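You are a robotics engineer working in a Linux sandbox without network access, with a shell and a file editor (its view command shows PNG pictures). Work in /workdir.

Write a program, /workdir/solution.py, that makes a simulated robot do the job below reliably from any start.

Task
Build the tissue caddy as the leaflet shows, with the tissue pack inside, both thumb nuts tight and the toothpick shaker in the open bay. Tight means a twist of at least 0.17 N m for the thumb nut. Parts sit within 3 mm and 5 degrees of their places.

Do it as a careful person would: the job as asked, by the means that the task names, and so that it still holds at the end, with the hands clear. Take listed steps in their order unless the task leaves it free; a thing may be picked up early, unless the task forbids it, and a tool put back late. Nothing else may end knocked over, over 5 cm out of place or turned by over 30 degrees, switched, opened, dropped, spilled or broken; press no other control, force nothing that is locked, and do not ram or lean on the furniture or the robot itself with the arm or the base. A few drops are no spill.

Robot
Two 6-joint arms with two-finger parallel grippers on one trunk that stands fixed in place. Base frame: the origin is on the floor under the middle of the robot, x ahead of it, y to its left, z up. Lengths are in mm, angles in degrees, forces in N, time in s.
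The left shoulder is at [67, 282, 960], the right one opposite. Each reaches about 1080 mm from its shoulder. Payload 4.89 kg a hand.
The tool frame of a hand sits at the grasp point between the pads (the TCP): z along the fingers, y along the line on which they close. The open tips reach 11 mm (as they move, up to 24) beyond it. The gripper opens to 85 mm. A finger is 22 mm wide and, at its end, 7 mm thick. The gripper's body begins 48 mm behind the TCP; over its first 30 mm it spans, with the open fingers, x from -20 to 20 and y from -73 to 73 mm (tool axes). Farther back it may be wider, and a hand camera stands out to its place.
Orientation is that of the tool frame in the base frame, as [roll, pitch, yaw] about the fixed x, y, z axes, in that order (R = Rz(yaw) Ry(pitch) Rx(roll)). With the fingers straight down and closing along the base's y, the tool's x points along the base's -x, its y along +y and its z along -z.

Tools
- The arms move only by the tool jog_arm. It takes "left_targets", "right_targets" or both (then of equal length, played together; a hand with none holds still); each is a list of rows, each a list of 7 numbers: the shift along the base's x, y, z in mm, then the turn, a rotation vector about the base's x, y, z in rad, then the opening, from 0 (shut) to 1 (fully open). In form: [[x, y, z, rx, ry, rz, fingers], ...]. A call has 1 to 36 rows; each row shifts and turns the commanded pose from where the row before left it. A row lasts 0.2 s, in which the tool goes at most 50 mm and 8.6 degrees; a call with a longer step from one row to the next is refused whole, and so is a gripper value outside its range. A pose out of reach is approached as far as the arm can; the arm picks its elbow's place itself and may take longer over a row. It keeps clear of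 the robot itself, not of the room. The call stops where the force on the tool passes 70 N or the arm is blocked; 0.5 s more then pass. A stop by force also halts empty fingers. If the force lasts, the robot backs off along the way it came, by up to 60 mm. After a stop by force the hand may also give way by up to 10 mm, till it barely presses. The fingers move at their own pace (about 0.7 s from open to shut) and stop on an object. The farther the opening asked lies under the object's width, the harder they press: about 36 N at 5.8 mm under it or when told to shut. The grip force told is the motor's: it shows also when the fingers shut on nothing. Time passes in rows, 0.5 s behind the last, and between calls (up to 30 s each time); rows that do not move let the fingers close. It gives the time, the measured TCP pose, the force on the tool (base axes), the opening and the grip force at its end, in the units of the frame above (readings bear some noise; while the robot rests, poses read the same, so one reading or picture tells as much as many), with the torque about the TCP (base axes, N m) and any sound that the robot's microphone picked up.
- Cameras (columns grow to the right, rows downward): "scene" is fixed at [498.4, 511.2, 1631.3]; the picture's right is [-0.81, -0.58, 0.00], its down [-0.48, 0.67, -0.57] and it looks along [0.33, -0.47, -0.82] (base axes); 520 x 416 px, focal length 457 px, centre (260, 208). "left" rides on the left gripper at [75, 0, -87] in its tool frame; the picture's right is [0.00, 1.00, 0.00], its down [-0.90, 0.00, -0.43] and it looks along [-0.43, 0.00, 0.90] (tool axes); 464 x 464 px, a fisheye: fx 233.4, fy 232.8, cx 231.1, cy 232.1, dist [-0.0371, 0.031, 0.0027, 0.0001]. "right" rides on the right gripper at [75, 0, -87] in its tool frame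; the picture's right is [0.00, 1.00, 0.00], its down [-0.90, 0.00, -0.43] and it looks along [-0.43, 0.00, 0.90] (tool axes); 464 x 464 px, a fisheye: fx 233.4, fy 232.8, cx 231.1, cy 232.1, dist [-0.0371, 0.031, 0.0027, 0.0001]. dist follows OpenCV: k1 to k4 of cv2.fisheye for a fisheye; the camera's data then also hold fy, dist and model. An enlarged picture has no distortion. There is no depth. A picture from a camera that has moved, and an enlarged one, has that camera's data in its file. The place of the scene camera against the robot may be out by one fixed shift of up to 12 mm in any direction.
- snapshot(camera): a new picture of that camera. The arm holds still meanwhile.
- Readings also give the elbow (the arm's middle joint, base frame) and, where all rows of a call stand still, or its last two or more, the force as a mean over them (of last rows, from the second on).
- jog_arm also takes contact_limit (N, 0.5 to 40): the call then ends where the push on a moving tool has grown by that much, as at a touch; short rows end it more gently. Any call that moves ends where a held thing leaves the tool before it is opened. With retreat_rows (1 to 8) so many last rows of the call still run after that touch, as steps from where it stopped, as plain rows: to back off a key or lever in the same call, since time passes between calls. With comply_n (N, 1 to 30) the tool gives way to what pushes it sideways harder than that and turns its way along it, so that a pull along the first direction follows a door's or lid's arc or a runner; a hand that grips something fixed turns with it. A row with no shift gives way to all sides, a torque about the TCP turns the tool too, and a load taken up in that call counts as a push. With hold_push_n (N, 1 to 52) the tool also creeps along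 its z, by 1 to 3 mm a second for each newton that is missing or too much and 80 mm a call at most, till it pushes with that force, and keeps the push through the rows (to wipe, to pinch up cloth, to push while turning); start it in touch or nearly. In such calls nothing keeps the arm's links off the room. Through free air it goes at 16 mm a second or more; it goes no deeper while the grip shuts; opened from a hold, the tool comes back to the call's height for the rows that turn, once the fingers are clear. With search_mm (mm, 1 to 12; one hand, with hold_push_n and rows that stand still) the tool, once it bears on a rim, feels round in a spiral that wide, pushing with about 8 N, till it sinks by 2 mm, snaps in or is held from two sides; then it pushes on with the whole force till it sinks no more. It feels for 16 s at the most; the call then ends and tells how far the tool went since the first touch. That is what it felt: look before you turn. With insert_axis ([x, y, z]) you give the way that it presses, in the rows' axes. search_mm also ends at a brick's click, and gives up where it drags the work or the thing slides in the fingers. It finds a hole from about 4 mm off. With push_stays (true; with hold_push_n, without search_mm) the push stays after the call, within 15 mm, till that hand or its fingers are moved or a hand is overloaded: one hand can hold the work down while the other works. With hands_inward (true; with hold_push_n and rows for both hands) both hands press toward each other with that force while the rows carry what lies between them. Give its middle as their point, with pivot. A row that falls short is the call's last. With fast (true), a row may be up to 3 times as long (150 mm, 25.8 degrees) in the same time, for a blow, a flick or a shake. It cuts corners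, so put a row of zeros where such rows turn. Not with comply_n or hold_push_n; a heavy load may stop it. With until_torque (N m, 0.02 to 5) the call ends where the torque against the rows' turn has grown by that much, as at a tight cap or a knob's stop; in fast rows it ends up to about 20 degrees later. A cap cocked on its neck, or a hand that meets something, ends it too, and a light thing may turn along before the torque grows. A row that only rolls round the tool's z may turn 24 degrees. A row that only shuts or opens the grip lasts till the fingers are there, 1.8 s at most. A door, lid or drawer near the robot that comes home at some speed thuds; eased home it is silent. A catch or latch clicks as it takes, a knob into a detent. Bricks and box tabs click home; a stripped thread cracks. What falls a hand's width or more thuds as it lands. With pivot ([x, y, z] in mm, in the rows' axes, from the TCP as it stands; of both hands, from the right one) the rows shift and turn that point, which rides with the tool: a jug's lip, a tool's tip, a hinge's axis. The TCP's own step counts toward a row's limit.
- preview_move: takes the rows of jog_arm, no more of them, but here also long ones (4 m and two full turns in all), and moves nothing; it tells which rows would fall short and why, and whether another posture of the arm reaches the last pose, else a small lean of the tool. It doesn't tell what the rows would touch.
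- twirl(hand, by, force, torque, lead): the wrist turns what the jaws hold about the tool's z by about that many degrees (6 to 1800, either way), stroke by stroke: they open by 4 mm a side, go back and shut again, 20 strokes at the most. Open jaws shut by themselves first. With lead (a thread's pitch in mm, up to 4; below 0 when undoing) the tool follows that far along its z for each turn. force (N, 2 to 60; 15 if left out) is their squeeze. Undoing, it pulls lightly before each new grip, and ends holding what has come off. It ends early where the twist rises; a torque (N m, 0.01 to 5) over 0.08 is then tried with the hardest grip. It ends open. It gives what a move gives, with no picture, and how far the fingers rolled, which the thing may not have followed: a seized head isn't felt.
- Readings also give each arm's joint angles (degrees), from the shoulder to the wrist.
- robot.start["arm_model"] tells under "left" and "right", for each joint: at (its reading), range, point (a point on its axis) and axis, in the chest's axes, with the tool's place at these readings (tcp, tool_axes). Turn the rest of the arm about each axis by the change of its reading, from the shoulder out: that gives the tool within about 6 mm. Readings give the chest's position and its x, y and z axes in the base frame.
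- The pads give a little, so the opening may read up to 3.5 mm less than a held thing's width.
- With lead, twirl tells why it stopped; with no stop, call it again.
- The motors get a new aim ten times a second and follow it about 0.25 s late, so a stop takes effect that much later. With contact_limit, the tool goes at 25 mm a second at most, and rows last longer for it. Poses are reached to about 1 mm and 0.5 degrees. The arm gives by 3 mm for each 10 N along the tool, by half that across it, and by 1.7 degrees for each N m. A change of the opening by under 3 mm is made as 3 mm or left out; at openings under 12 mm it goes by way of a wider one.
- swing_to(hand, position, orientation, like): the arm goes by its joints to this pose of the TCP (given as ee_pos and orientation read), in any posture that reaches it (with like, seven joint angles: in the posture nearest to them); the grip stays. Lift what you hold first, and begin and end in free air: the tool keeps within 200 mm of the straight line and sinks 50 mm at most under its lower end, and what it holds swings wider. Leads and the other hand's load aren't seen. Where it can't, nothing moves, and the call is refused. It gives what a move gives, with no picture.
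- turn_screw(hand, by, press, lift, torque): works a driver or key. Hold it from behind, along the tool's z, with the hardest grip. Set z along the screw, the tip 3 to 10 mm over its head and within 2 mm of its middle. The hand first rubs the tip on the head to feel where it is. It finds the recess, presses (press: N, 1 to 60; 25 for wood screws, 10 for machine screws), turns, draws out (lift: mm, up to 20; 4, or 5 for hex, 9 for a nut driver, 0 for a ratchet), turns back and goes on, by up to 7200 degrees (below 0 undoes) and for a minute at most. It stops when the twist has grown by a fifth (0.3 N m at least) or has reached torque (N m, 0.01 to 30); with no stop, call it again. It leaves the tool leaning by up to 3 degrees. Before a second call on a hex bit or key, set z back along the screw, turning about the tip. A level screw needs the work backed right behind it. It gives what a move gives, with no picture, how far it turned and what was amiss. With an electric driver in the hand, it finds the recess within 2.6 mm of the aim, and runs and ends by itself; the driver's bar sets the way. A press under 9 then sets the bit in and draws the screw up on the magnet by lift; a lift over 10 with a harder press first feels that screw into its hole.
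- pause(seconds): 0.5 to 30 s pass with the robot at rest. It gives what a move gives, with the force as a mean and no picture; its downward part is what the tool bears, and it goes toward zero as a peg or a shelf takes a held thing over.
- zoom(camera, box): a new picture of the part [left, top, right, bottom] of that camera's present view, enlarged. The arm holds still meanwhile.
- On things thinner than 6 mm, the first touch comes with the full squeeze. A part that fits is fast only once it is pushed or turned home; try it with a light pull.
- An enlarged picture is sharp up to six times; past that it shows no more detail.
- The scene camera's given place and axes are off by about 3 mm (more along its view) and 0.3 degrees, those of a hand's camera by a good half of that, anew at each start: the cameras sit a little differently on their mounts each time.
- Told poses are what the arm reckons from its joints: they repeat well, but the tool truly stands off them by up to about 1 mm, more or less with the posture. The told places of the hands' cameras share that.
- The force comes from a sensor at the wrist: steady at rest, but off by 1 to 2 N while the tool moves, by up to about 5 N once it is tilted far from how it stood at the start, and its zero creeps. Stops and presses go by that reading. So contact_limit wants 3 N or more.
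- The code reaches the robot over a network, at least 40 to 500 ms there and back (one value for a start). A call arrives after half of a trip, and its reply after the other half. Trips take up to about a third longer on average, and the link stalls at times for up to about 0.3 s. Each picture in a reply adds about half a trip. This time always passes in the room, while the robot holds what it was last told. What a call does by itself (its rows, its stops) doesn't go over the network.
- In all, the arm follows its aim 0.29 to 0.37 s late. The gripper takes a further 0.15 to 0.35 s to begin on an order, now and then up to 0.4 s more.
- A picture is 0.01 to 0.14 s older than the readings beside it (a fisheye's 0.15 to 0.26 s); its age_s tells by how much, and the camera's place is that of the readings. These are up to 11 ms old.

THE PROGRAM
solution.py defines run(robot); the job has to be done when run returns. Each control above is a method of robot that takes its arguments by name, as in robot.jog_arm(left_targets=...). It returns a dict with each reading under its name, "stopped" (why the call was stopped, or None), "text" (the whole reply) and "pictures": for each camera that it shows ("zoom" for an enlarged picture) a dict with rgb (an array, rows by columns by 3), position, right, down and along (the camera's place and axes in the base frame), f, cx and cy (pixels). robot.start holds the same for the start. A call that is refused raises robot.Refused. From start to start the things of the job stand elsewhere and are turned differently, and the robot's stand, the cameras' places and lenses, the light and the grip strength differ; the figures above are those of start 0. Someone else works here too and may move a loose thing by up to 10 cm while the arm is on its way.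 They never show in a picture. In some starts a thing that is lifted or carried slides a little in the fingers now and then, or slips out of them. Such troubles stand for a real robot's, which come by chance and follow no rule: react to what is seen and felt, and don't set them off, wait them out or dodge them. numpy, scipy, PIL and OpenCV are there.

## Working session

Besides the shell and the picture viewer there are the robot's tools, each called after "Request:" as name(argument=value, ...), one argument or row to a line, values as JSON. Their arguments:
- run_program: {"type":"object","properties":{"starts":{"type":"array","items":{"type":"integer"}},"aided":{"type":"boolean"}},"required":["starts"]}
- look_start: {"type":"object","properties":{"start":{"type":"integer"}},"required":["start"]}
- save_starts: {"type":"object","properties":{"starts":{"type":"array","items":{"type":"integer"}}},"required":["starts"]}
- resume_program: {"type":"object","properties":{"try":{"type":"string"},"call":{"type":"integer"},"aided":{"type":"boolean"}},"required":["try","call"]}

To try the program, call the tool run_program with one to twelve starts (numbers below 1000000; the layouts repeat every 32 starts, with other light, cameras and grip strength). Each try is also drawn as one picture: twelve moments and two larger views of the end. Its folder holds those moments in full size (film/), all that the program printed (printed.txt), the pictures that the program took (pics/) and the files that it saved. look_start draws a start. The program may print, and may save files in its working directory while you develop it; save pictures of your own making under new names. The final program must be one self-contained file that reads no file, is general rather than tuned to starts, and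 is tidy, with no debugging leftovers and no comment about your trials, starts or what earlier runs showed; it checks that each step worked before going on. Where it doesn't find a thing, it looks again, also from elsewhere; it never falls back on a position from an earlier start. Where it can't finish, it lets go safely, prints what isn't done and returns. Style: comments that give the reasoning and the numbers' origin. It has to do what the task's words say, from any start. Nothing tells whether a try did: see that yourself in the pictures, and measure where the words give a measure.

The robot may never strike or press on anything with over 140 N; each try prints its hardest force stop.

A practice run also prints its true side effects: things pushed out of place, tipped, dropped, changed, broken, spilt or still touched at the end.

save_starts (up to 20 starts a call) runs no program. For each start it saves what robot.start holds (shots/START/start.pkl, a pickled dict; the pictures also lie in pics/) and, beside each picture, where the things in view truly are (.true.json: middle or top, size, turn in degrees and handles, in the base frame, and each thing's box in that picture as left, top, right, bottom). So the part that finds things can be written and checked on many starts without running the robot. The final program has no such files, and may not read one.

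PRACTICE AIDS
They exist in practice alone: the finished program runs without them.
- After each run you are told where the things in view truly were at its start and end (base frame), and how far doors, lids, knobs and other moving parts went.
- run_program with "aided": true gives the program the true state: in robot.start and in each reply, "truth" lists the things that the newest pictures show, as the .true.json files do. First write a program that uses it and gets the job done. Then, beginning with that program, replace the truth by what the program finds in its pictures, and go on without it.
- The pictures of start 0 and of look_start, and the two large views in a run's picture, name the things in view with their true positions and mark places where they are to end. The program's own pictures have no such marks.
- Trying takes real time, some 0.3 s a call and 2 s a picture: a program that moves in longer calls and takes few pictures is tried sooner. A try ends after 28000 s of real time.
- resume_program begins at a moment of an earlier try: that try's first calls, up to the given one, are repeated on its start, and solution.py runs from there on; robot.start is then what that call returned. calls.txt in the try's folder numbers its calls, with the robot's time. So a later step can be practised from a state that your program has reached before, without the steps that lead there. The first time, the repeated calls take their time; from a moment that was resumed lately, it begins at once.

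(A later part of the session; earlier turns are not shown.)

```bash
cd /workdir && cat src/e_bench.py
```

```text
# --------------------------------------------------------------------------------------------
# The things on the table, and keeping track of them
# --------------------------------------------------------------------------------------------

ONE_WAY, HALF_TURN, FULL_TURN = range(1), range(0, 180, 6), range(0, 360, 6)


def over_table(shape, pose):
    return pose[2, 3] + shape.span(pose[2, :3])[0] - TABLE


def laid(shape, pose, up, spot):
    """The pose, turned till the shape's direction up is upright and moved to a spot on the table."""
    up = pose[:3, :3] @ up
    pose = turn(unit(np.cross(up, Z)) * angle_between(up, Z)) @ pose
    return shift(*(spot[:2] - carry(pose, shape.middle)[:2]), -over_table(shape, pose)) @ pose


@dataclasses.dataclass(eq=False)
class Thing:
    """A thing, how it is handled, and where it is: free, or on a carrier (a hand or a thing)."""

    name: str
    shape: Shape
    yaws: range = ONE_WAY  # the turns that a search tries; just one for a round thing
    levels: tuple = (0,)  # how high over the table its underside may rest
    falls: tuple = ()  # the turn vectors that lay it down, in the ways that it can lie
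    grips: list = ()  # where the fingertips may end, each with the hand's yaw
    width: float = 0.0  # between the pads
    opening: float = 0.0  # of the jaws that come for it
    release: float = 0.0  # the opening that lets it go in the caddy, where room is short
    play: tuple = (10, 0.1, 10, 0.02, 10, 0.02)  # in the pads it can slide and swing, but only in their plane
    limits: tuple = (1, 1, 2, 1, 1, 1)  # how exactly it is lined up: a third of its clearance or so
    short_of: float = 0.0  # how far above its seat it is let go
    slack: float = 3.0  # how far from its seat it may seem to be: more if its outline is vague
    top: Shape = None  # what shows of it in its seat, where that isn't its shape
    body: Shape = None  # what shows of it when it may have fallen, likewise
    carrier: object = None
    local: np.ndarray = None  # its pose on the carrier; None till it is found
    origin: np.ndarray = None  # where it was last picked up
    seat: np.ndarray = None  # where on the frame it is bound for
    watched_from: tuple = ()  # the hand poses from which it was measured over that seat
    misses: int = 0  # how often it has been tried beside that measure

    @property
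    def pose(self):
        return self.local if self.carrier is None else self.carrier.pose @ self.local

    @property
    def middle(self):
        return carry(self.pose, self.shape.middle)

    @property
    def round(self):
        return self.yaws == ONE_WAY

    @property
    def up(self):
        """Which of its own directions points up, in the rest that is nearest to its pose."""
        up = self.pose[2, :3]
        if self.round and abs(up[2]) < 0.9:
            return up
        axis = np.abs(up).argmax()
        return np.eye(3)[axis] * np.sign(up[axis])

    @property
    def fallen(self):
        return self.up[2] < 1

    def points(self):
        return carry(self.pose, self.shape.corners)

    def rests(self, level, fallen=True):
        """Its poses at rest over x = y = 0, each with the turns about the vertical to try."""
        ways = [(np.zeros(3), self.yaws)]
        ways += [(fall, ONE_WAY if self.round and 180 in fall else FULL_TURN) for fall in self.falls if fallen]
        return [(shift(z=level) @ laid(self.shape, turn(fall), turn(fall)[2, :3], np.zeros(2)), yaws)
                for fall, yaws in ways]

    def put_at(self, pose, carrier=None):
        self.carrier, self.local = carrier, pose if carrier is None else inv(carrier.pose) @ pose

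    def seen_at(self, pose):
        """Takes over a fitted pose, less the small errors in height and tilt of a thing at rest."""
        self.put_at(pose, self.carrier)
        if self.carrier is None and angle_between(pose[2, :3], self.up) < 2:
            for level in self.levels:
                if abs(over_table(self.shape, pose) - level) < 3:
                    self.local = shift(z=level) @ laid(self.shape, pose, self.up, self.middle)


def both_ways(point):
    """A grip with the camera on either side."""
    return [(point, 0), (point, 180)]


def all_ways(height):
    return [((0, 0, height), yaw) for yaw in range(0, 360, 15)]


def new_panel(kind):
    # Neighbours in the rack stand 27 mm apart, which leaves room for jaws opened to 19 mm. Beside
    # the pack there is no room for a finger, so a long panel slides the last 10 mm alone. The
    # grooves leave 0.7 mm across and 1.3 mm along.
    depth, short_of = (20, 10) if kind == "long" else (25, 0)
    yaw_limit = min(0.28, math.degrees(0.36 / PANEL_LENGTHS[kind]))
    return Thing(f"{kind} panel", PANELS[kind], HALF_TURN, falls=(X * 90,),
                 grips=both_ways((0, 0, PANEL_HEIGHT - depth)), width=5, opening=19, release=14,
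                 play=(10, 0.3, 10, 0.02, 10, 0.1), limits=(0.45, 0.18, 1, 0.22, 0.3, yaw_limit), short_of=short_of)


class Bench:
    """The two arms and what they know of the table."""

    def __init__(self, robot):
        self.link = Link(robot)
        self.arms = [Arm(self.link, "left"), Arm(self.link, "right")]
        posts = [((x, y, RIM - 26), yaw) for x in POST_XS for y in (-POST_Y, POST_Y) for yaw in range(0, 360, 90)]
        self.frame = Thing("frame", FRAME, FULL_TURN, (2,), grips=posts, width=16, opening=36)
        self.rack = Thing("rack", FULL_RACK, range(-90, 90, 6))
        # The lid is wider than the jaws open: one finger goes into its slot. Only on its stand is
        # there room for the fingertips to reach past it.
        strips = [grip for y in (32, -32) for z in (-8, 1.6) for grip in both_ways((0, y, z))]
        self.lid = Thing("lid", LID, HALF_TURN, (LID_REST, 0), grips=strips, width=36, opening=52, release=46,
                         play=(10, 1, 4, 1, 6, 0.3), limits=(0.4, 0.4, 1, 0.4, 0.4, 0.25), slack=5)
        self.pack = Thing("tissue pack", PACK, HALF_TURN, falls=(X * 90, Y * 90), grips=both_ways((0, 0, 22)),
                          width=56, opening=74, release=66, limits=(0.6, 0.6, 1, 0.6, 0.6, 1), slack=6)
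        self.shaker = Thing("shaker", SHAKER, falls=(Y * 89,), grips=all_ways(56) + all_ways(70), width=40,
                            opening=56, release=47, limits=(0.5, 0.5, 1, 0.4, 0.4, 5), slack=6, top=SHAKER_CAP)
        # A nut may land on the table, the frame's base, the pack or the lid.
        self.nuts = [Thing("thumb nut", NUT, levels=(0, FLOOR, FLOOR + PACK_HEIGHT, RIM + LID_THICKNESS),
                           falls=(Y * 44, Y * 84, Y * 180), grips=all_ways(2), width=23, opening=38, release=33,
                           limits=(0.3, 0.3, 1, 0.4, 0.4, 5), body=NUT_BODY) for _ in STUDS]
        self.leaflet, self.stand = Thing("leaflet", LEAFLET), Thing("lid's stand", LID_STAND)
        self.panels, self.edge = [], None
        self.doubted = set()  # the things to look for after a mishap

    def things(self):
        return [self.frame, self.rack, self.lid, self.pack, self.shaker, *self.nuts,
                *self.panels, self.leaflet, self.stand]

    def solids(self, *skipped):
        return [(thing.shape, thing.pose) for thing in self.things()
                if thing.local is not None and thing not in skipped]

    def carried(self, carrier):
        return [thing for thing in self.things() if thing.carrier is carrier]

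    def other(self, arm):
        return self.arms[arm is self.arms[0]]

    def nearer_arm(self, point):
        return max(self.arms, key=lambda arm: arm.side * point[1])

    def viewer(self, point):
        """The empty hand that is best placed to look at a point, with the other out of its way."""
        arm = self.nearer_arm(point)
        arm = self.other(arm) if self.carried(arm) else arm
        self.park(self.other(arm))
        return arm

    def photograph(self, arm, points, margin=8):
        return arm.photograph(points, [self.other(arm).solid()], margin)

    def travel(self, arm, goal, rest=1):
        """Goes to a pose by way of a height at which hand and load clear every thing."""
        start, loads = arm.pose, self.carried(arm)
        below = np.concatenate([gripper(arm.width).corners] + [
            carry(shift(z=15) @ load.local, load.shape.corners) for load in loads])  # it may slide that far
        hang = max(-(below @ pose[2, :3]).min() for pose in (start, goal))
        tops = [carry(pose, shape.corners)[:, 2].max() for shape, pose in self.solids(self.leaflet, *loads)
                if over_table(shape, pose) < 60]
        height = max([TABLE + FLOOR + SHAKER_HEIGHT] + tops) + 12 + hang
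        vias = [shift(z=height - pose[2, 3]) @ pose for pose in (start, goal) if pose[2, 3] < height - 1]
        # A thing that can roll would go a long way if it fell at speed.
        arm.expect(arm.move(*vias, goal, speed=24 if any(load.round for load in loads) else 42, rest=rest))

    def park(self, arm):
        """Out of the other arm's way: short of the table, unless there is a load that could drop."""
        goal = hand_pose((self.edge + 110, arm.side * 420, 980) if self.carried(arm) else (520, arm.side * 400, 1000))
        if distance(arm.pose, goal) > 5:
            self.travel(arm, goal, rest=0)

    def view(self, arm, pose, points):
        """A picture of some points from an empty hand, taken as near to a pose as it gets."""
        if arm.pose[2, 3] > TABLE + 170:  # lower down, opening fingers could touch something
            arm.opening = 85
        self.travel(arm, arm.drawn_in(pose), rest=2)
        return self.photograph(arm, points)

    def overview(self, round):
        """A picture of each half of the table; later rounds look from other places."""
        x, y, lean = ((755, 210, 7), (690, 110, 18), (800, 330, 5), (800, 110, 0))[round % 4]
        return [self.view(self.viewer((x, side * y)), hand_pose((x, side * y, 1110), 0, -Y * lean),
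                          [(i, side * j, TABLE) for i in (570, 1060) for j in (-90, 510)]) for side in (1, -1)]

    def look_around(self, point, reach):
        """Pictures from two sides of all that lies within some reach of a point on the table."""
        arm, point = self.viewer(point), np.r_[point[:2], TABLE + 30]
        corners = [point + (i, j, 0) for i in (-reach, reach) for j in (-reach, reach)]
        bearing = arm.posture(hand_pose(point))[2]
        return [self.view(arm, view_pose(point, bearing + 180 + side, 62, 200 + reach / 2), corners)
                for side in (-55, 55)]

    def search(self, thing, pictures, fallen=True):
        """Looks for a thing at rest, away from where the others are known to be."""
        contents, shape = self.carried(thing), fallen and thing.body or thing.shape
        others = self.solids(thing, self.stand, *contents)
        if contents:
            shape = Shape(shape.pieces + [Piece(carry(part.local, piece.corners)) for part in contents
                                          for piece in part.shape.pieces])
        rests = [rest for level in thing.levels[:None if fallen else 1] for rest in thing.rests(level, fallen)]
        for fit in locate(shape, rests, pictures, others, ((self.edge + 4, 1120), (-570, 570))):
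            gap = clearance(thing.shape, fit.pose, others)
            if gap > -6 and (gap < 3 or over_table(thing.shape, fit.pose) < thing.levels[0] + 4):  # it can't float
                thing.carrier = None
                thing.seen_at(fit.pose)
                return True
        return False

    def survey(self):
        """Finds the table's edge and every thing on it."""
        for round in range(4):
            pictures = self.overview(round)
            self.edge = self.edge or table_edge(pictures)
            for thing in (self.frame, self.lid, self.rack, self.leaflet, self.pack, self.shaker, *self.nuts):
                if thing is self.leaflet:  # its drawings of the small parts must not be taken for them
                    thing.put_at(find_leaflet(pictures, self.solids(thing)))
                elif thing.local is None:
                    self.search(thing, pictures, fallen=False)
            if self.lid.local is not None:
                self.stand.put_at(self.lid.pose @ shift(z=-LID_REST))
            missing = [thing.name for thing in self.things() if thing.local is None and thing is not self.leaflet]
            if not missing:
                return
        raise Trouble("not found: " + ", ".join(missing))

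    def read_rack(self):
        """Tells the panels in the rack apart by how far their pine reaches from the middle."""
        arm = self.viewer(self.rack.middle)
        azimuth = 180 + (yaw_of(self.rack.pose) + 90) % 180 - 90
        pictures = [self.view(arm, view_pose(carry(self.rack.pose, (0, y, 40)), azimuth, 72, 270),
                              carry(self.rack.pose, FULL_RACK.corners * [1.7, 1, 1])) for y in (-55, 55)]
        fit = best_fit(FULL_RACK, [self.rack.pose], ON_TABLE, pictures, (), (14, 7, 3, 2))
        if fit.share < 0.35:
            raise Trouble("the panels in the rack can't be made out")
        self.rack.seen_at(fit.pose)

        def pine(slot, xs):  # pine in every view of a point means that a panel fills it
            points = carry(fit.pose @ slot, [(s * x, 0, z) for s in (-1, 1) for x in xs for z in (35, 45, 55)])
            return np.mean(np.min([p.read(p.mask("pine"), p.pixels(points)) for p in pictures], axis=0))

        # The kit has two long, three cross and two short panels.
        slots = sorted(RACK_SLOTS, key=lambda slot: pine(slot, (45, 55, 65)))
        slots = sorted(slots[:5], key=lambda slot: pine(slot, (29, 31, 33))) + slots[5:]
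        self.panels = [new_panel(kind) for kind in ["short"] * 2 + ["cross"] * 3 + ["long"] * 2]
        for panel, slot in zip(self.panels, slots):
            panel.put_at(self.rack.pose @ slot, self.rack)
        self.rack.shape = RACK

    def calibrate(self, arm):
        """Finds the camera's true seat on the hand from four views of the frame."""
        self.park(self.other(arm))
        middle = carry(self.frame.pose, (0, 0, 30))
        bearing = arm.posture(hand_pose(middle))[2]
        pictures = [self.view(arm, view_pose(middle, bearing + 180 + side, 70, span), self.frame.points())
                    for side, span in ((-90, 210), (0, 210), (0, 380), (90, 210))]
        fit = Fit(FRAME, self.frame.pose, (30, 30, 0.3, 0.1, 0.1, 30))
        # The told seat is out by about 2 mm and 0.2 degrees.
        mount = fit_outlines([fit], pictures, self.solids(self.frame), shaky=pictures, shake=(2, 2, 3, 0.2, 0.2, 0.2))
        if fit.share < 0.7:
            raise Trouble("the frame can't be measured")
        arm.mount = arm.mount @ mount
        self.frame.seen_at(fit.pose)

    def look_at(self, thing, arm, shape=None, loose=ON_TABLE, widths=(24, 12, 5, 2)):
        """Fits a resting thing to one close picture; gives False if it isn't where it was."""
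        picture = self.photograph(arm, thing.points(), margin=14)
        fit = best_fit(shape or thing.fallen and thing.body or thing.shape, [thing.pose], loose, [picture], self.solids(thing), widths)
        if fit.share < 0.45 or fit.count < 10:
            return False
        if thing.round and abs(thing.up[2]) == 1:  # it has no turn of its own
            fit.pose[:3, :3] = thing.pose[:3, :3]
        thing.seen_at(fit.pose)
        return True

    def recognise(self, thing, pictures):
        """Tries where a thing was last, where it was taken from and where it was bound for."""
        guesses = [(thing.body or thing.shape, pose) for pose in (thing.pose, thing.origin) if pose is not None]
        if thing.seat is not None:
            guesses.append((thing.top or thing.shape, self.frame.pose @ thing.seat))
        fits = []
        # A free pose always fits a little better, so a thing counts as level unless that is plainly wrong.
        for loose, trust in [(ON_TABLE, 1.0)] + [(ANY_WAY, 0.6)] * (thing not in (self.frame, self.rack)):
            for shape, guess in guesses:
                fit = best_fit(shape, [guess], loose, pictures, self.solids(thing), (14, 7, 3, 2))
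                if fit.share > 0.5 and fit.count >= 20:
                    fits.append((fit.count * fit.share * trust, fit.pose))
        if fits:
            pose = max(fits, key=lambda pair: pair[0])[1]
            if distance(pose, thing.pose) > 8:
                thing.carrier = None
            thing.seen_at(pose)
        return bool(fits)

    def hidden_share(self, thing, pose, *more):
        """How much of a thing can't be made out from the camera of a hand at this pose."""
        eye, points = carry(pose, CAMERA_ON_HAND[:3, 3]), carry(thing.pose, thing.shape.skin)
        return obscured(eye, points, self.solids(thing) + list(more), thing.shape.colour).mean()

    def close_views(self, thing):
        """Three close pictures of a thing, from sides as far apart as reach and sight allow."""
        arm, options, pictures = self.viewer(thing.middle), [], []
        for azimuth in range(0, 360, 30):
            for elevation in (55, 75):
                pose = arm.drawn_in(view_pose(thing.middle, azimuth, elevation, 290))
                if arm.reaches(pose, 2) and clearance(gripper(85), pose, self.solids()) > 20:
                    cost = 2 * self.hidden_share(thing, pose) + elevation / 100
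                    options.append((cost, unit(carry(pose, CAMERA_ON_HAND[:3, 3]) - thing.middle), pose))
        for _ in range(3 if options else 0):
            _, side, pose = min(options, key=lambda option: option[0])
            options = [(cost + 3 * max(0, side @ other - 0.5), other, at) for cost, other, at in options]
            pictures.append(self.view(arm, pose, thing.points()))
        return pictures

    def examine(self, thing):
        """Tells from close pictures how a round thing has come to rest."""
        shape, pictures, fits = thing.body or thing.shape, self.close_views(thing), []
        level = min(thing.levels, key=lambda level: abs(level - over_table(shape, thing.pose)))
        coloured = (shape.edges[:, 0].min(0) + shape.edges[:, 0].max(0)) / 2  # this much has been found
        for rest, yaws in thing.rests(level):
            for yaw in range(0, 360, 360 if yaws == ONE_WAY else 45):
                guess = turn(Z * (math.degrees(math.atan2(*thing.pose[1::-1, 2])) + yaw)) @ rest
                guess = shift(*(carry(thing.pose, coloured) - carry(guess, coloured))[:2]) @ guess
                fit = best_fit(shape, [guess], ON_TABLE, pictures, self.solids(thing), (20, 10, 5, 3))
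                if fit.share > 0.35 and right_way_round(shape, fit.pose, pictures):
                    fits.append(fit)
        if fits:
            thing.seen_at(max(fits, key=lambda fit: fit.count * fit.share).pose)
        return bool(fits)

    def find_again(self, thing):
        """Looks for a thing that may have been moved or have fallen: nearby, then everywhere."""
        for round in range(5):
            pictures = self.overview(round - 1) if round else self.look_around(thing.middle, 110 + thing.shape.size / 2)
            for find in (self.recognise, self.search)[round > 0:]:
                if find(thing, pictures) and (not thing.round or self.near_seat(thing) or self.examine(thing)):
                    return
        raise Trouble(f"the {thing.name} is lost")

    def near_seat(self, thing):
        """Within 10 mm, a nut is on its stud and the shaker in its bay: there is no room beside them."""
        return thing.seat is not None and distance(thing.pose, self.frame.pose @ thing.seat) < 10
```

```bash
cd /workdir && cat src/f_handling.py
```

```text
# --------------------------------------------------------------------------------------------
# Picking things up, setting them down and sliding the frame
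# --------------------------------------------------------------------------------------------

LEANS = (0, -10, 10, -20, 20, -30, 30, -38, 38)
DROP = 3.0


@dataclasses.dataclass(eq=False)
class Grasp:
    pose: np.ndarray  # the tool's, on the thing
    width: float  # between the pads
    opening: float  # of the jaws that come for it
    cost: float


def usual_grasps(thing, leans=LEANS):
    """Grasps from over a thing's top, leaned about the closing line with the pads no lower for it.

    Best are an upright hand and a deep grip."""
    return [Grasp(hand_pose(np.add(point, Z * 11 * abs(math.sin(math.radians(lean)))), yaw) @ turn(Y * lean)
                  @ shift(z=-tip_reach(thing.width)), thing.width, thing.opening, abs(lean) + point[2] / 2)
            for point, yaw in thing.grips for lean in leans]


def pinches(thing, ups, closing, leans):
    """Grasps across a fallen thing that keep the pads' corners off the table, with either of ups up."""
    width, grasps = np.ptp(thing.shape.span(closing)), []
    for lean in leans * int(width < 75):
        approach = -carry(turn(closing * lean), ups[0])
        tips = thing.shape.middle + 8 * approach + Z * 2 * (thing.shape is NUT)
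        # So that even a nut is held well enough, it may drop the last 3 mm into its new rest.
        for up, gap in zip(ups, (1.6, 1.6 - DROP)):
            corner = tips @ up - 11 * np.linalg.norm(np.cross(approach, up))
            tips = tips + up * max(0, thing.shape.span(up)[0] + gap - corner)
        for across in (closing, -closing):
            pose = shift(*(tips - tip_reach(width) * approach))
            pose[:3, :3] = np.column_stack([np.cross(across, approach), across, approach])
            grasps.append(Grasp(pose, width, min(width + 16, 85), abs(lean)))
    return grasps


def level_directions(thing):
    """The directions that are level in a fallen thing's rest, and square to its sides."""
    if thing.round:
        return [heading(yaw) for yaw in range(0, 360, 30)] if thing.up[2] == -1 else [unit(np.cross(thing.up, Z))]
    return [axis for axis in (X, Y, Z) if not axis @ thing.up]


def carrying_grasps(thing):
    """Grasps to move a thing just as it lies."""
    if thing.fallen:
        grasps = [grasp for closing in level_directions(thing) for grasp in pinches(thing, [thing.up], closing, LEANS)]
    else:
        grasps = usual_grasps(thing)
    # With the pads a little to one side, the hand also gets at a nut that lies against something.
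    return grasps + [Grasp(grasp.pose @ shift(x=side), grasp.width, grasp.opening, grasp.cost + 40)
                     for grasp in grasps for side in (-5, 5) if thing.shape is NUT]


def next_ups(thing):
    """The ways up that lead a fallen thing toward upright, each by a quarter turn at the most."""
    if thing.up[2] > -0.9 and np.ptp(thing.shape.span(unit(np.cross(thing.up, Z)))) < 75:
        return [Z]
    return level_directions(thing) if thing.round else [X, -X]


def squared(thing, arm):
    """A gripped thing's pose once the pads have set its sides upright between them."""
    closing, up, pivot = arm.pose[:3, 1], thing.pose[:3, :3] @ thing.up, carry(arm.pose, Z * 14)
    lean = unit(np.cross(closing, up)) * math.degrees(math.asin(closing @ up))
    return shift(*pivot) @ turn(lean) @ shift(*-pivot) @ thing.pose


def laid_at(thing, spot):
    """Poses for a thing on a spot: turned much as it is now, or any way if it has fallen."""
    yaws = range(0, 360, 30) if thing.fallen and thing.up[2] > -1 else (0, -30, 30)
    return [laid(thing.shape, turn(Z * yaw) @ thing.pose, thing.up, spot) for yaw in yaws]


def footprint(points):
    """Points round the outline of a thing's shadow on the table, 12 mm apart at the most."""
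    ring = cv2.approxPolyDP(cv2.convexHull(np.float32(points[:, :2])), 1.0, True)[:, 0]
    return np.concatenate([np.linspace(a, b, math.ceil(np.linalg.norm(b - a) / 12), endpoint=False)
                           for a, b in zip(ring, np.roll(ring, 1, 0))])


def cheapest_ways(tolls, home):
    """The cost from one cell of a grid to each other, and a function that gives the cells on the way."""
    cells, links = np.arange(tolls.size).reshape(tolls.shape), []
    for step in np.ndindex(3, 3, 3):
        here = cells[1:-1, 1:-1, 1:-1].ravel()
        there = np.roll(cells, np.subtract(step, 1), (0, 1, 2))[1:-1, 1:-1, 1:-1].ravel()
        free = np.isfinite(tolls.flat[there]) & (here != there)
        links.append((tolls.flat[there[free]] * math.dist(step, (1, 1, 1)), here[free], there[free]))
    prices, heres, theres = map(np.concatenate, zip(*links))
    costs, before = dijkstra(csr_matrix((prices, (heres, theres)), (tolls.size,) * 2), indices=home,
                             return_predecessors=True)

    def way_to(cell):
        return [cell] if cell == home else way_to(before[cell]) + [cell]

    return costs.reshape(tolls.shape), way_to


class Handler(Bench):

    def room_for_hand(self, pose, opening, *skipped):
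        """The hand's gap to the things; below 0 also where it comes within 1.5 mm of the table."""
        hand = gripper(opening)
        if over_table(hand, pose) < 1.5 or over_table(hand, pose @ shift(z=-15)) < 10:
            return -1.0
        return clearance(hand, pose, self.solids(*skipped))

    def choose_grasp(self, thing, grasps, goals, release=None, ignored=None, start=None):
        """The best (arm, grasp, goal) that works where the thing is and at one of its goals, or None.

        A goal is a list of the poses that the thing passes through."""
        start, options = thing.pose if start is None else start, []
        for arm in self.arms:
            for grasp in grasps:
                here = start @ grasp.pose
                if not (arm.reaches(here, 12) and arm.reaches(shift(z=70) @ here)):
                    continue
                for goal in goals:
                    poses = [pose @ grasp.pose for pose in goal]
                    if arm.reaches(poses[-1]) and all(arm.reaches(shift(z=70) @ pose) for pose in poses):
                        rolls = [arm.posture(pose)[1] for pose in [here] + poses]
                        if np.abs(np.diff(rolls[1:])).max(initial=0) < 90:
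                            # An easy wrist and the nearer arm are better.
                            cost = grasp.cost + np.abs(rolls).max() / 15 - arm.side * here[1, 3] / 25
                            options.append((cost, arm, grasp, goal))
        best, least = None, np.inf
        for cost, arm, grasp, goal in sorted(options, key=lambda option: option[0]):
            if cost >= least:
                break
            stages = [(start, grasp.opening), (goal[-1], release or grasp.opening)]
            stages += [(pose, grasp.width) for pose in goal[:-1:2]]
            room = 30
            if thing is self.frame:
                room = 4 + clearance(gripper(grasp.opening), grasp.pose, [(FRAME, np.eye(4))])
            for pose, opening in stages:
                if room > 1:
                    room = min(room, self.room_for_hand(pose @ grasp.pose, opening, thing, ignored))
            cost += 3 * max(0, 10 - room)
            if room > 1 and cost < least:
                best, least = (arm, grasp, goal), cost
        return best

    def grip(self, thing, choose):
        """Closes a hand on a thing where choose() says; gives (arm, goal), or None without a grasp."""
        for attempt in range(4):
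            choice = choose()
            if not choice:
                return None
            arm, grasp, goal = choice
            self.doubted.add(thing)
            self.park(self.other(arm))
            before, arm.grasp, arm.opening = thing.pose, grasp, grasp.opening
            self.travel(arm, before @ grasp.pose @ shift(z=-100))
            if not self.look_at(thing, arm) and self.hidden_share(thing, arm.pose) < 0.6:
                self.doubted.add(thing.carrier)
                raise Trouble(f"the {thing.name} isn't where it was")
            if distance(before, thing.pose) > 10 or angle_between(before[:3, 0], thing.pose[:3, 0]) > 6:
                continue
            pose = thing.pose @ grasp.pose
            arm.expect(arm.move(pose @ shift(z=-45), rest=1))
            if not arm.move(pose, speed=5, contact_limit=5):
                arm.set_opening(grasp.width - 7)  # which gives the full squeeze
                # The jaws have centred it, and somebody may have moved it as they came.
                face = NUT_FACE if thing in self.nuts else None
                if arm.holds() and (thing.fallen or self.look_at(thing, arm, face, ON_LEVEL) or attempt > 1):
                    if distance(thing.pose @ grasp.pose, arm.pose) < 6:
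                        thing.origin = thing.pose
                        thing.put_at(thing.pose if thing is self.frame else squared(thing, arm), arm)
                        return arm, goal
            arm.set_opening(grasp.opening)
            arm.move(arm.pose @ shift(z=-100))
        raise Trouble(f"the {thing.name} can't be gripped")

    def lift(self, arm):
        """Slowly and straight up, so that the thing takes nothing along."""
        arm.expect(arm.move(shift(z=24) @ arm.pose, speed=8))

    def release(self, arm, thing, opening, carrier=None):
        thing.put_at(thing.pose, carrier)
        arm.set_opening(opening)
        arm.expect(arm.move(shift(z=30) @ arm.pose, speed=15))

    def lower(self, arm, depth, limit=4, pace=3):
        """Goes straight down till something is touched; gives how far the tool went."""
        height, count = arm.pose[2, 3], math.ceil(depth / pace)
        arm.jog([np.r_[0, 0, -depth / count, 0, 0, 0]] * count, contact_limit=limit)
        if self.carried(arm) and not arm.holds():
            raise Trouble(f"the {arm.name} hand lost what it held")
        return height - arm.pose[2, 3]

    def free_spots(self, thing, keep_clear=()):
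        """Places on the table where a thing has room around it and both hands can't miss it."""
        others = np.concatenate([carry(pose, shape.skin)[:, :2] for shape, pose in self.solids(thing) + list(keep_clear)])
        radius, spots = np.linalg.norm((thing.points() - thing.middle)[:, :2], axis=1).max(), []
        for spot in table_grid((self.edge + radius + 25, 860), (-480, 481), TABLE, 20).reshape(-1, 3):
            room = np.linalg.norm(others - spot[:2], axis=1).min() - radius
            inside = any(shape.gap(pose, spot + Z * 14) < 0 for shape, pose in self.solids(thing) + list(keep_clear))
            if room > 25 and not inside and max(arm.posture(hand_pose(spot + Z * 100))[0] for arm in self.arms) > 40:
                spots.append((np.linalg.norm(spot[:2] - thing.pose[:2, 3]) + 8 * max(0, 60 - room), spot))
        return [spot for _, spot in sorted(spots, key=lambda pair: pair[0])]

    def set_down(self, arm, thing, goal):
        """Lowers a held thing that is near its goal onto the table, and sees where it has come to rest."""
        arm.expect(arm.move(shift(z=26) @ goal @ inv(thing.local), speed=20))  # it may have slid by 15 mm
        self.lower(arm, 29)
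        self.release(arm, thing, arm.grasp.opening)
        thing.put_at(goal)
        arm.expect(arm.move(arm.drawn_in(arm.pose @ shift(z=-60))))
        self.find_again(thing)

    def carry_to(self, arm, thing, goal):
        """Takes a held thing to its goal: straight where the way is free, else over the other things."""
        self.park(self.other(arm))
        end = shift(z=26) @ goal @ inv(thing.local)
        if not all(clearance(thing.shape, pose @ thing.local, self.solids(thing)) > 12
                   and self.room_for_hand(pose, arm.width, thing) > 12 for pose in arm.between(arm.pose, end, 15, 8)):
            self.travel(arm, end)
        self.set_down(arm, thing, goal)

    def put_away(self, arm, thing):
        """Frees a hand: what it holds goes to the nearest free place that it can get to."""
        for spot in self.free_spots(thing):
            for goal in laid_at(thing, spot):
                pose = shift(z=DROP) @ goal @ inv(thing.local)
                if (arm.reaches(pose) and arm.reaches(shift(z=70) @ pose)
                        and self.room_for_hand(pose, arm.grasp.opening, thing) > 5):
                    return self.carry_to(arm, thing, goal)
        raise Trouble(f"there is no place to put the {thing.name} down")

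    def set_aside(self, thing, keep_clear=(), suits=lambda pose: True):
        """Moves a thing to a free, handy place on the table."""
        def choose():
            grasps = [grasp for grasp in carrying_grasps(thing)
                      if self.room_for_hand(thing.pose @ grasp.pose, grasp.opening, thing) > 1
                      and any(arm.reaches(thing.pose @ grasp.pose, 12) for arm in self.arms)]
            choices = (self.choose_grasp(thing, grasps, [[goal] for goal in laid_at(thing, spot) if suits(goal)])
                       for spot in self.free_spots(thing, keep_clear)[::3])
            return next(filter(None, choices), None)

        held = self.grip(thing, choose)
        if not held:
            raise Trouble(f"there is no way to move the {thing.name}")
        arm, (goal,) = held
        self.lift(arm)
        self.carry_to(arm, thing, goal)

    def choose_tipping(self, thing, start):
        """An (arm, grasp, goal) that tips a fallen thing over on the spot, one rest nearer to upright.

        The hand takes it leaning one way and lets go leaning the other way. It can lean by 53
        degrees with its camera on top, and by 37 with the camera underneath."""
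        for up in next_ups(thing) * int(over_table(thing.shape, start) < 1):
            angle, closing = angle_between(thing.up, up), unit(np.cross(thing.up, up))
            grasps = pinches(thing, [thing.up, up], closing, (0.41 * angle, 0.59 * angle))
            goal = shift(z=DROP) @ laid(thing.shape, start, up, carry(start, thing.shape.middle))
            if choice := self.choose_grasp(thing, grasps, [[goal]], start=start):
                return choice
        return None

    def stand_up(self, thing):
        """Tips a fallen thing till it is upright, first moving it if it has no room for that."""
        for _ in range(6):
            if not thing.fallen:
                return
            if held := self.grip(thing, lambda: self.choose_tipping(thing, thing.pose)):
                arm, (goal,) = held
                self.lift(arm)
                self.set_down(arm, thing, shift(z=-DROP) @ goal)
            else:
                self.set_aside(thing, suits=lambda pose: self.choose_tipping(thing, pose))
        raise Trouble(f"the {thing.name} can't be set upright")

    def awkwardness(self, places, spare=14):
        """How far a hand must lean to work on a frame at these (x, y, yaw); inf beyond 20 degrees.

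        The arm on the rack's side must reach the panels' seats, and the other one the rest."""
        first, worst = self.nearer_arm(self.rack.middle), 0
        seats = [(first, seat, True) for seats in PANEL_SEATS.values() for seat in seats]
        seats += [(self.other(first), seat, True) for seat in (PACK_SEAT, SHAKER_SEAT)]
        seats += [(self.other(first), shift(*at), False) for at in STUDS]
        turns = np.exp(1j * np.radians(places[..., 2]))
        for arm, seat, may_lean in seats:
            out = places[..., 0] + 1j * places[..., 1] + turns * complex(*seat[:2, 3]) - complex(*arm.base[:2])
            lack = np.abs(out) + spare - arm.upright_reach(TABLE + 170)  # a hand hovers that high
            gain = arm.hand * np.abs((out / np.abs(out) / turns / complex(*seat[:2, 0])).real) * may_lean
            worst = np.maximum(worst, np.degrees(lack / (gain + 1e-6)))
        return np.where(worst <= 20, worst, np.inf)

    def plan_slide(self):
        """The easiest way for the frame to a place where it can be worked on.

        Gives its poses on the way and the loose things that stand in that way."""
        start, loose = self.frame.pose, [self.pack, self.shaker, *self.nuts]
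        steps = np.stack(np.meshgrid(np.arange(-40, 6), np.arange(-22, 23), np.arange(-12, 13), indexing="ij"), -1)
        places = steps * (10, 10, 8) + (*start[:2, 3], yaw_of(start))
        home = np.flatnonzero(~steps.any(-1))[0]
        middles, turns = places[..., 0] + 1j * places[..., 1], np.exp(1j * np.radians(places[..., 2]))
        overhang = self.edge + 119 * np.abs(turns.real) + 54 * np.abs(turns.imag) - middles.real
        tolls, cramped, gaps = np.where(overhang > 20, np.inf, 1.0), 0, {}
        for thing in self.things():
            if thing is not self.frame and thing.local is not None:
                gap = np.full(middles.shape, np.inf)
                for point in footprint(thing.points()):
                    local = (complex(*point) - middles) / turns
                    gap = np.minimum(gap, np.hypot(np.maximum(np.abs(local.real) - 119, 0),
                                                   np.maximum(np.abs(local.imag) - 54, 0)))
                # 14 mm covers the errors of the survey and the frame's give in the jaws.
                gaps[thing] = gap - min(14, max(gap.flat[home] - 1, 0.1))
                tolls += np.where(gaps[thing] < 0, 2.5 if thing in loose else np.inf, np.maximum(0, 2 - gap / 15))
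                cramped += np.where(gaps[thing] < 0, 3, np.maximum(0, 40 - gap) / 8)
        costs, way_to = cheapest_ways(tolls, home)
        costs += cramped + np.abs(steps[..., 2]) / 2 + 12 * np.sqrt(self.awkwardness(places))
        costs += np.where(overhang > -5, np.inf, np.maximum(0, overhang + 20) / 4)
        if np.isinf(costs.min()):
            raise Trouble("there is no way to bring the frame within reach")
        way = way_to(costs.argmin())
        poses = [place(x, y, TABLE, yaw) for x, y, yaw in places.reshape(-1, 3)[way]]
        return poses, [thing for thing in loose if gaps[thing].flat[way].min() < 0]

    def bring_frame(self):
        """Slides the frame by a post to where the hands reach all its seats from above.

        Lifted by a post it would swing down in the pads, so it stays on the table."""
        def choose():
            poses, blocking = self.plan_slide()
            for count in range(len(poses), 3 * (len(poses) > 3), -3):  # a part of the way is a gain, too
                choice = not blocking and self.choose_grasp(self.frame, usual_grasps(self.frame), [poses[:count]])
                if choice:
                    return choice
            return None

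        def lean(pose, spare):
            return self.awkwardness(np.r_[pose[:2, 3], yaw_of(pose)], spare)

        enough = 0
        for _ in range(10):
            if lean(self.frame.pose, 9) <= enough:  # a slide ends within 5 mm of its aim
                return
            poses, blocking = self.plan_slide()
            enough = lean(poses[-1], 14) + 3
            if blocking:
                self.set_aside(blocking[0], [(FRAME, pose) for pose in poses])
            elif len(poses) < 2:
                return
            elif held := self.grip(self.frame, choose):
                arm, way = held
                arm.glide([pose @ inv(self.frame.local) for pose in way[1:]])
                self.release(arm, self.frame, self.frame.opening)
                self.find_again(self.frame)
        raise Trouble("the frame can't be brought within reach")
```

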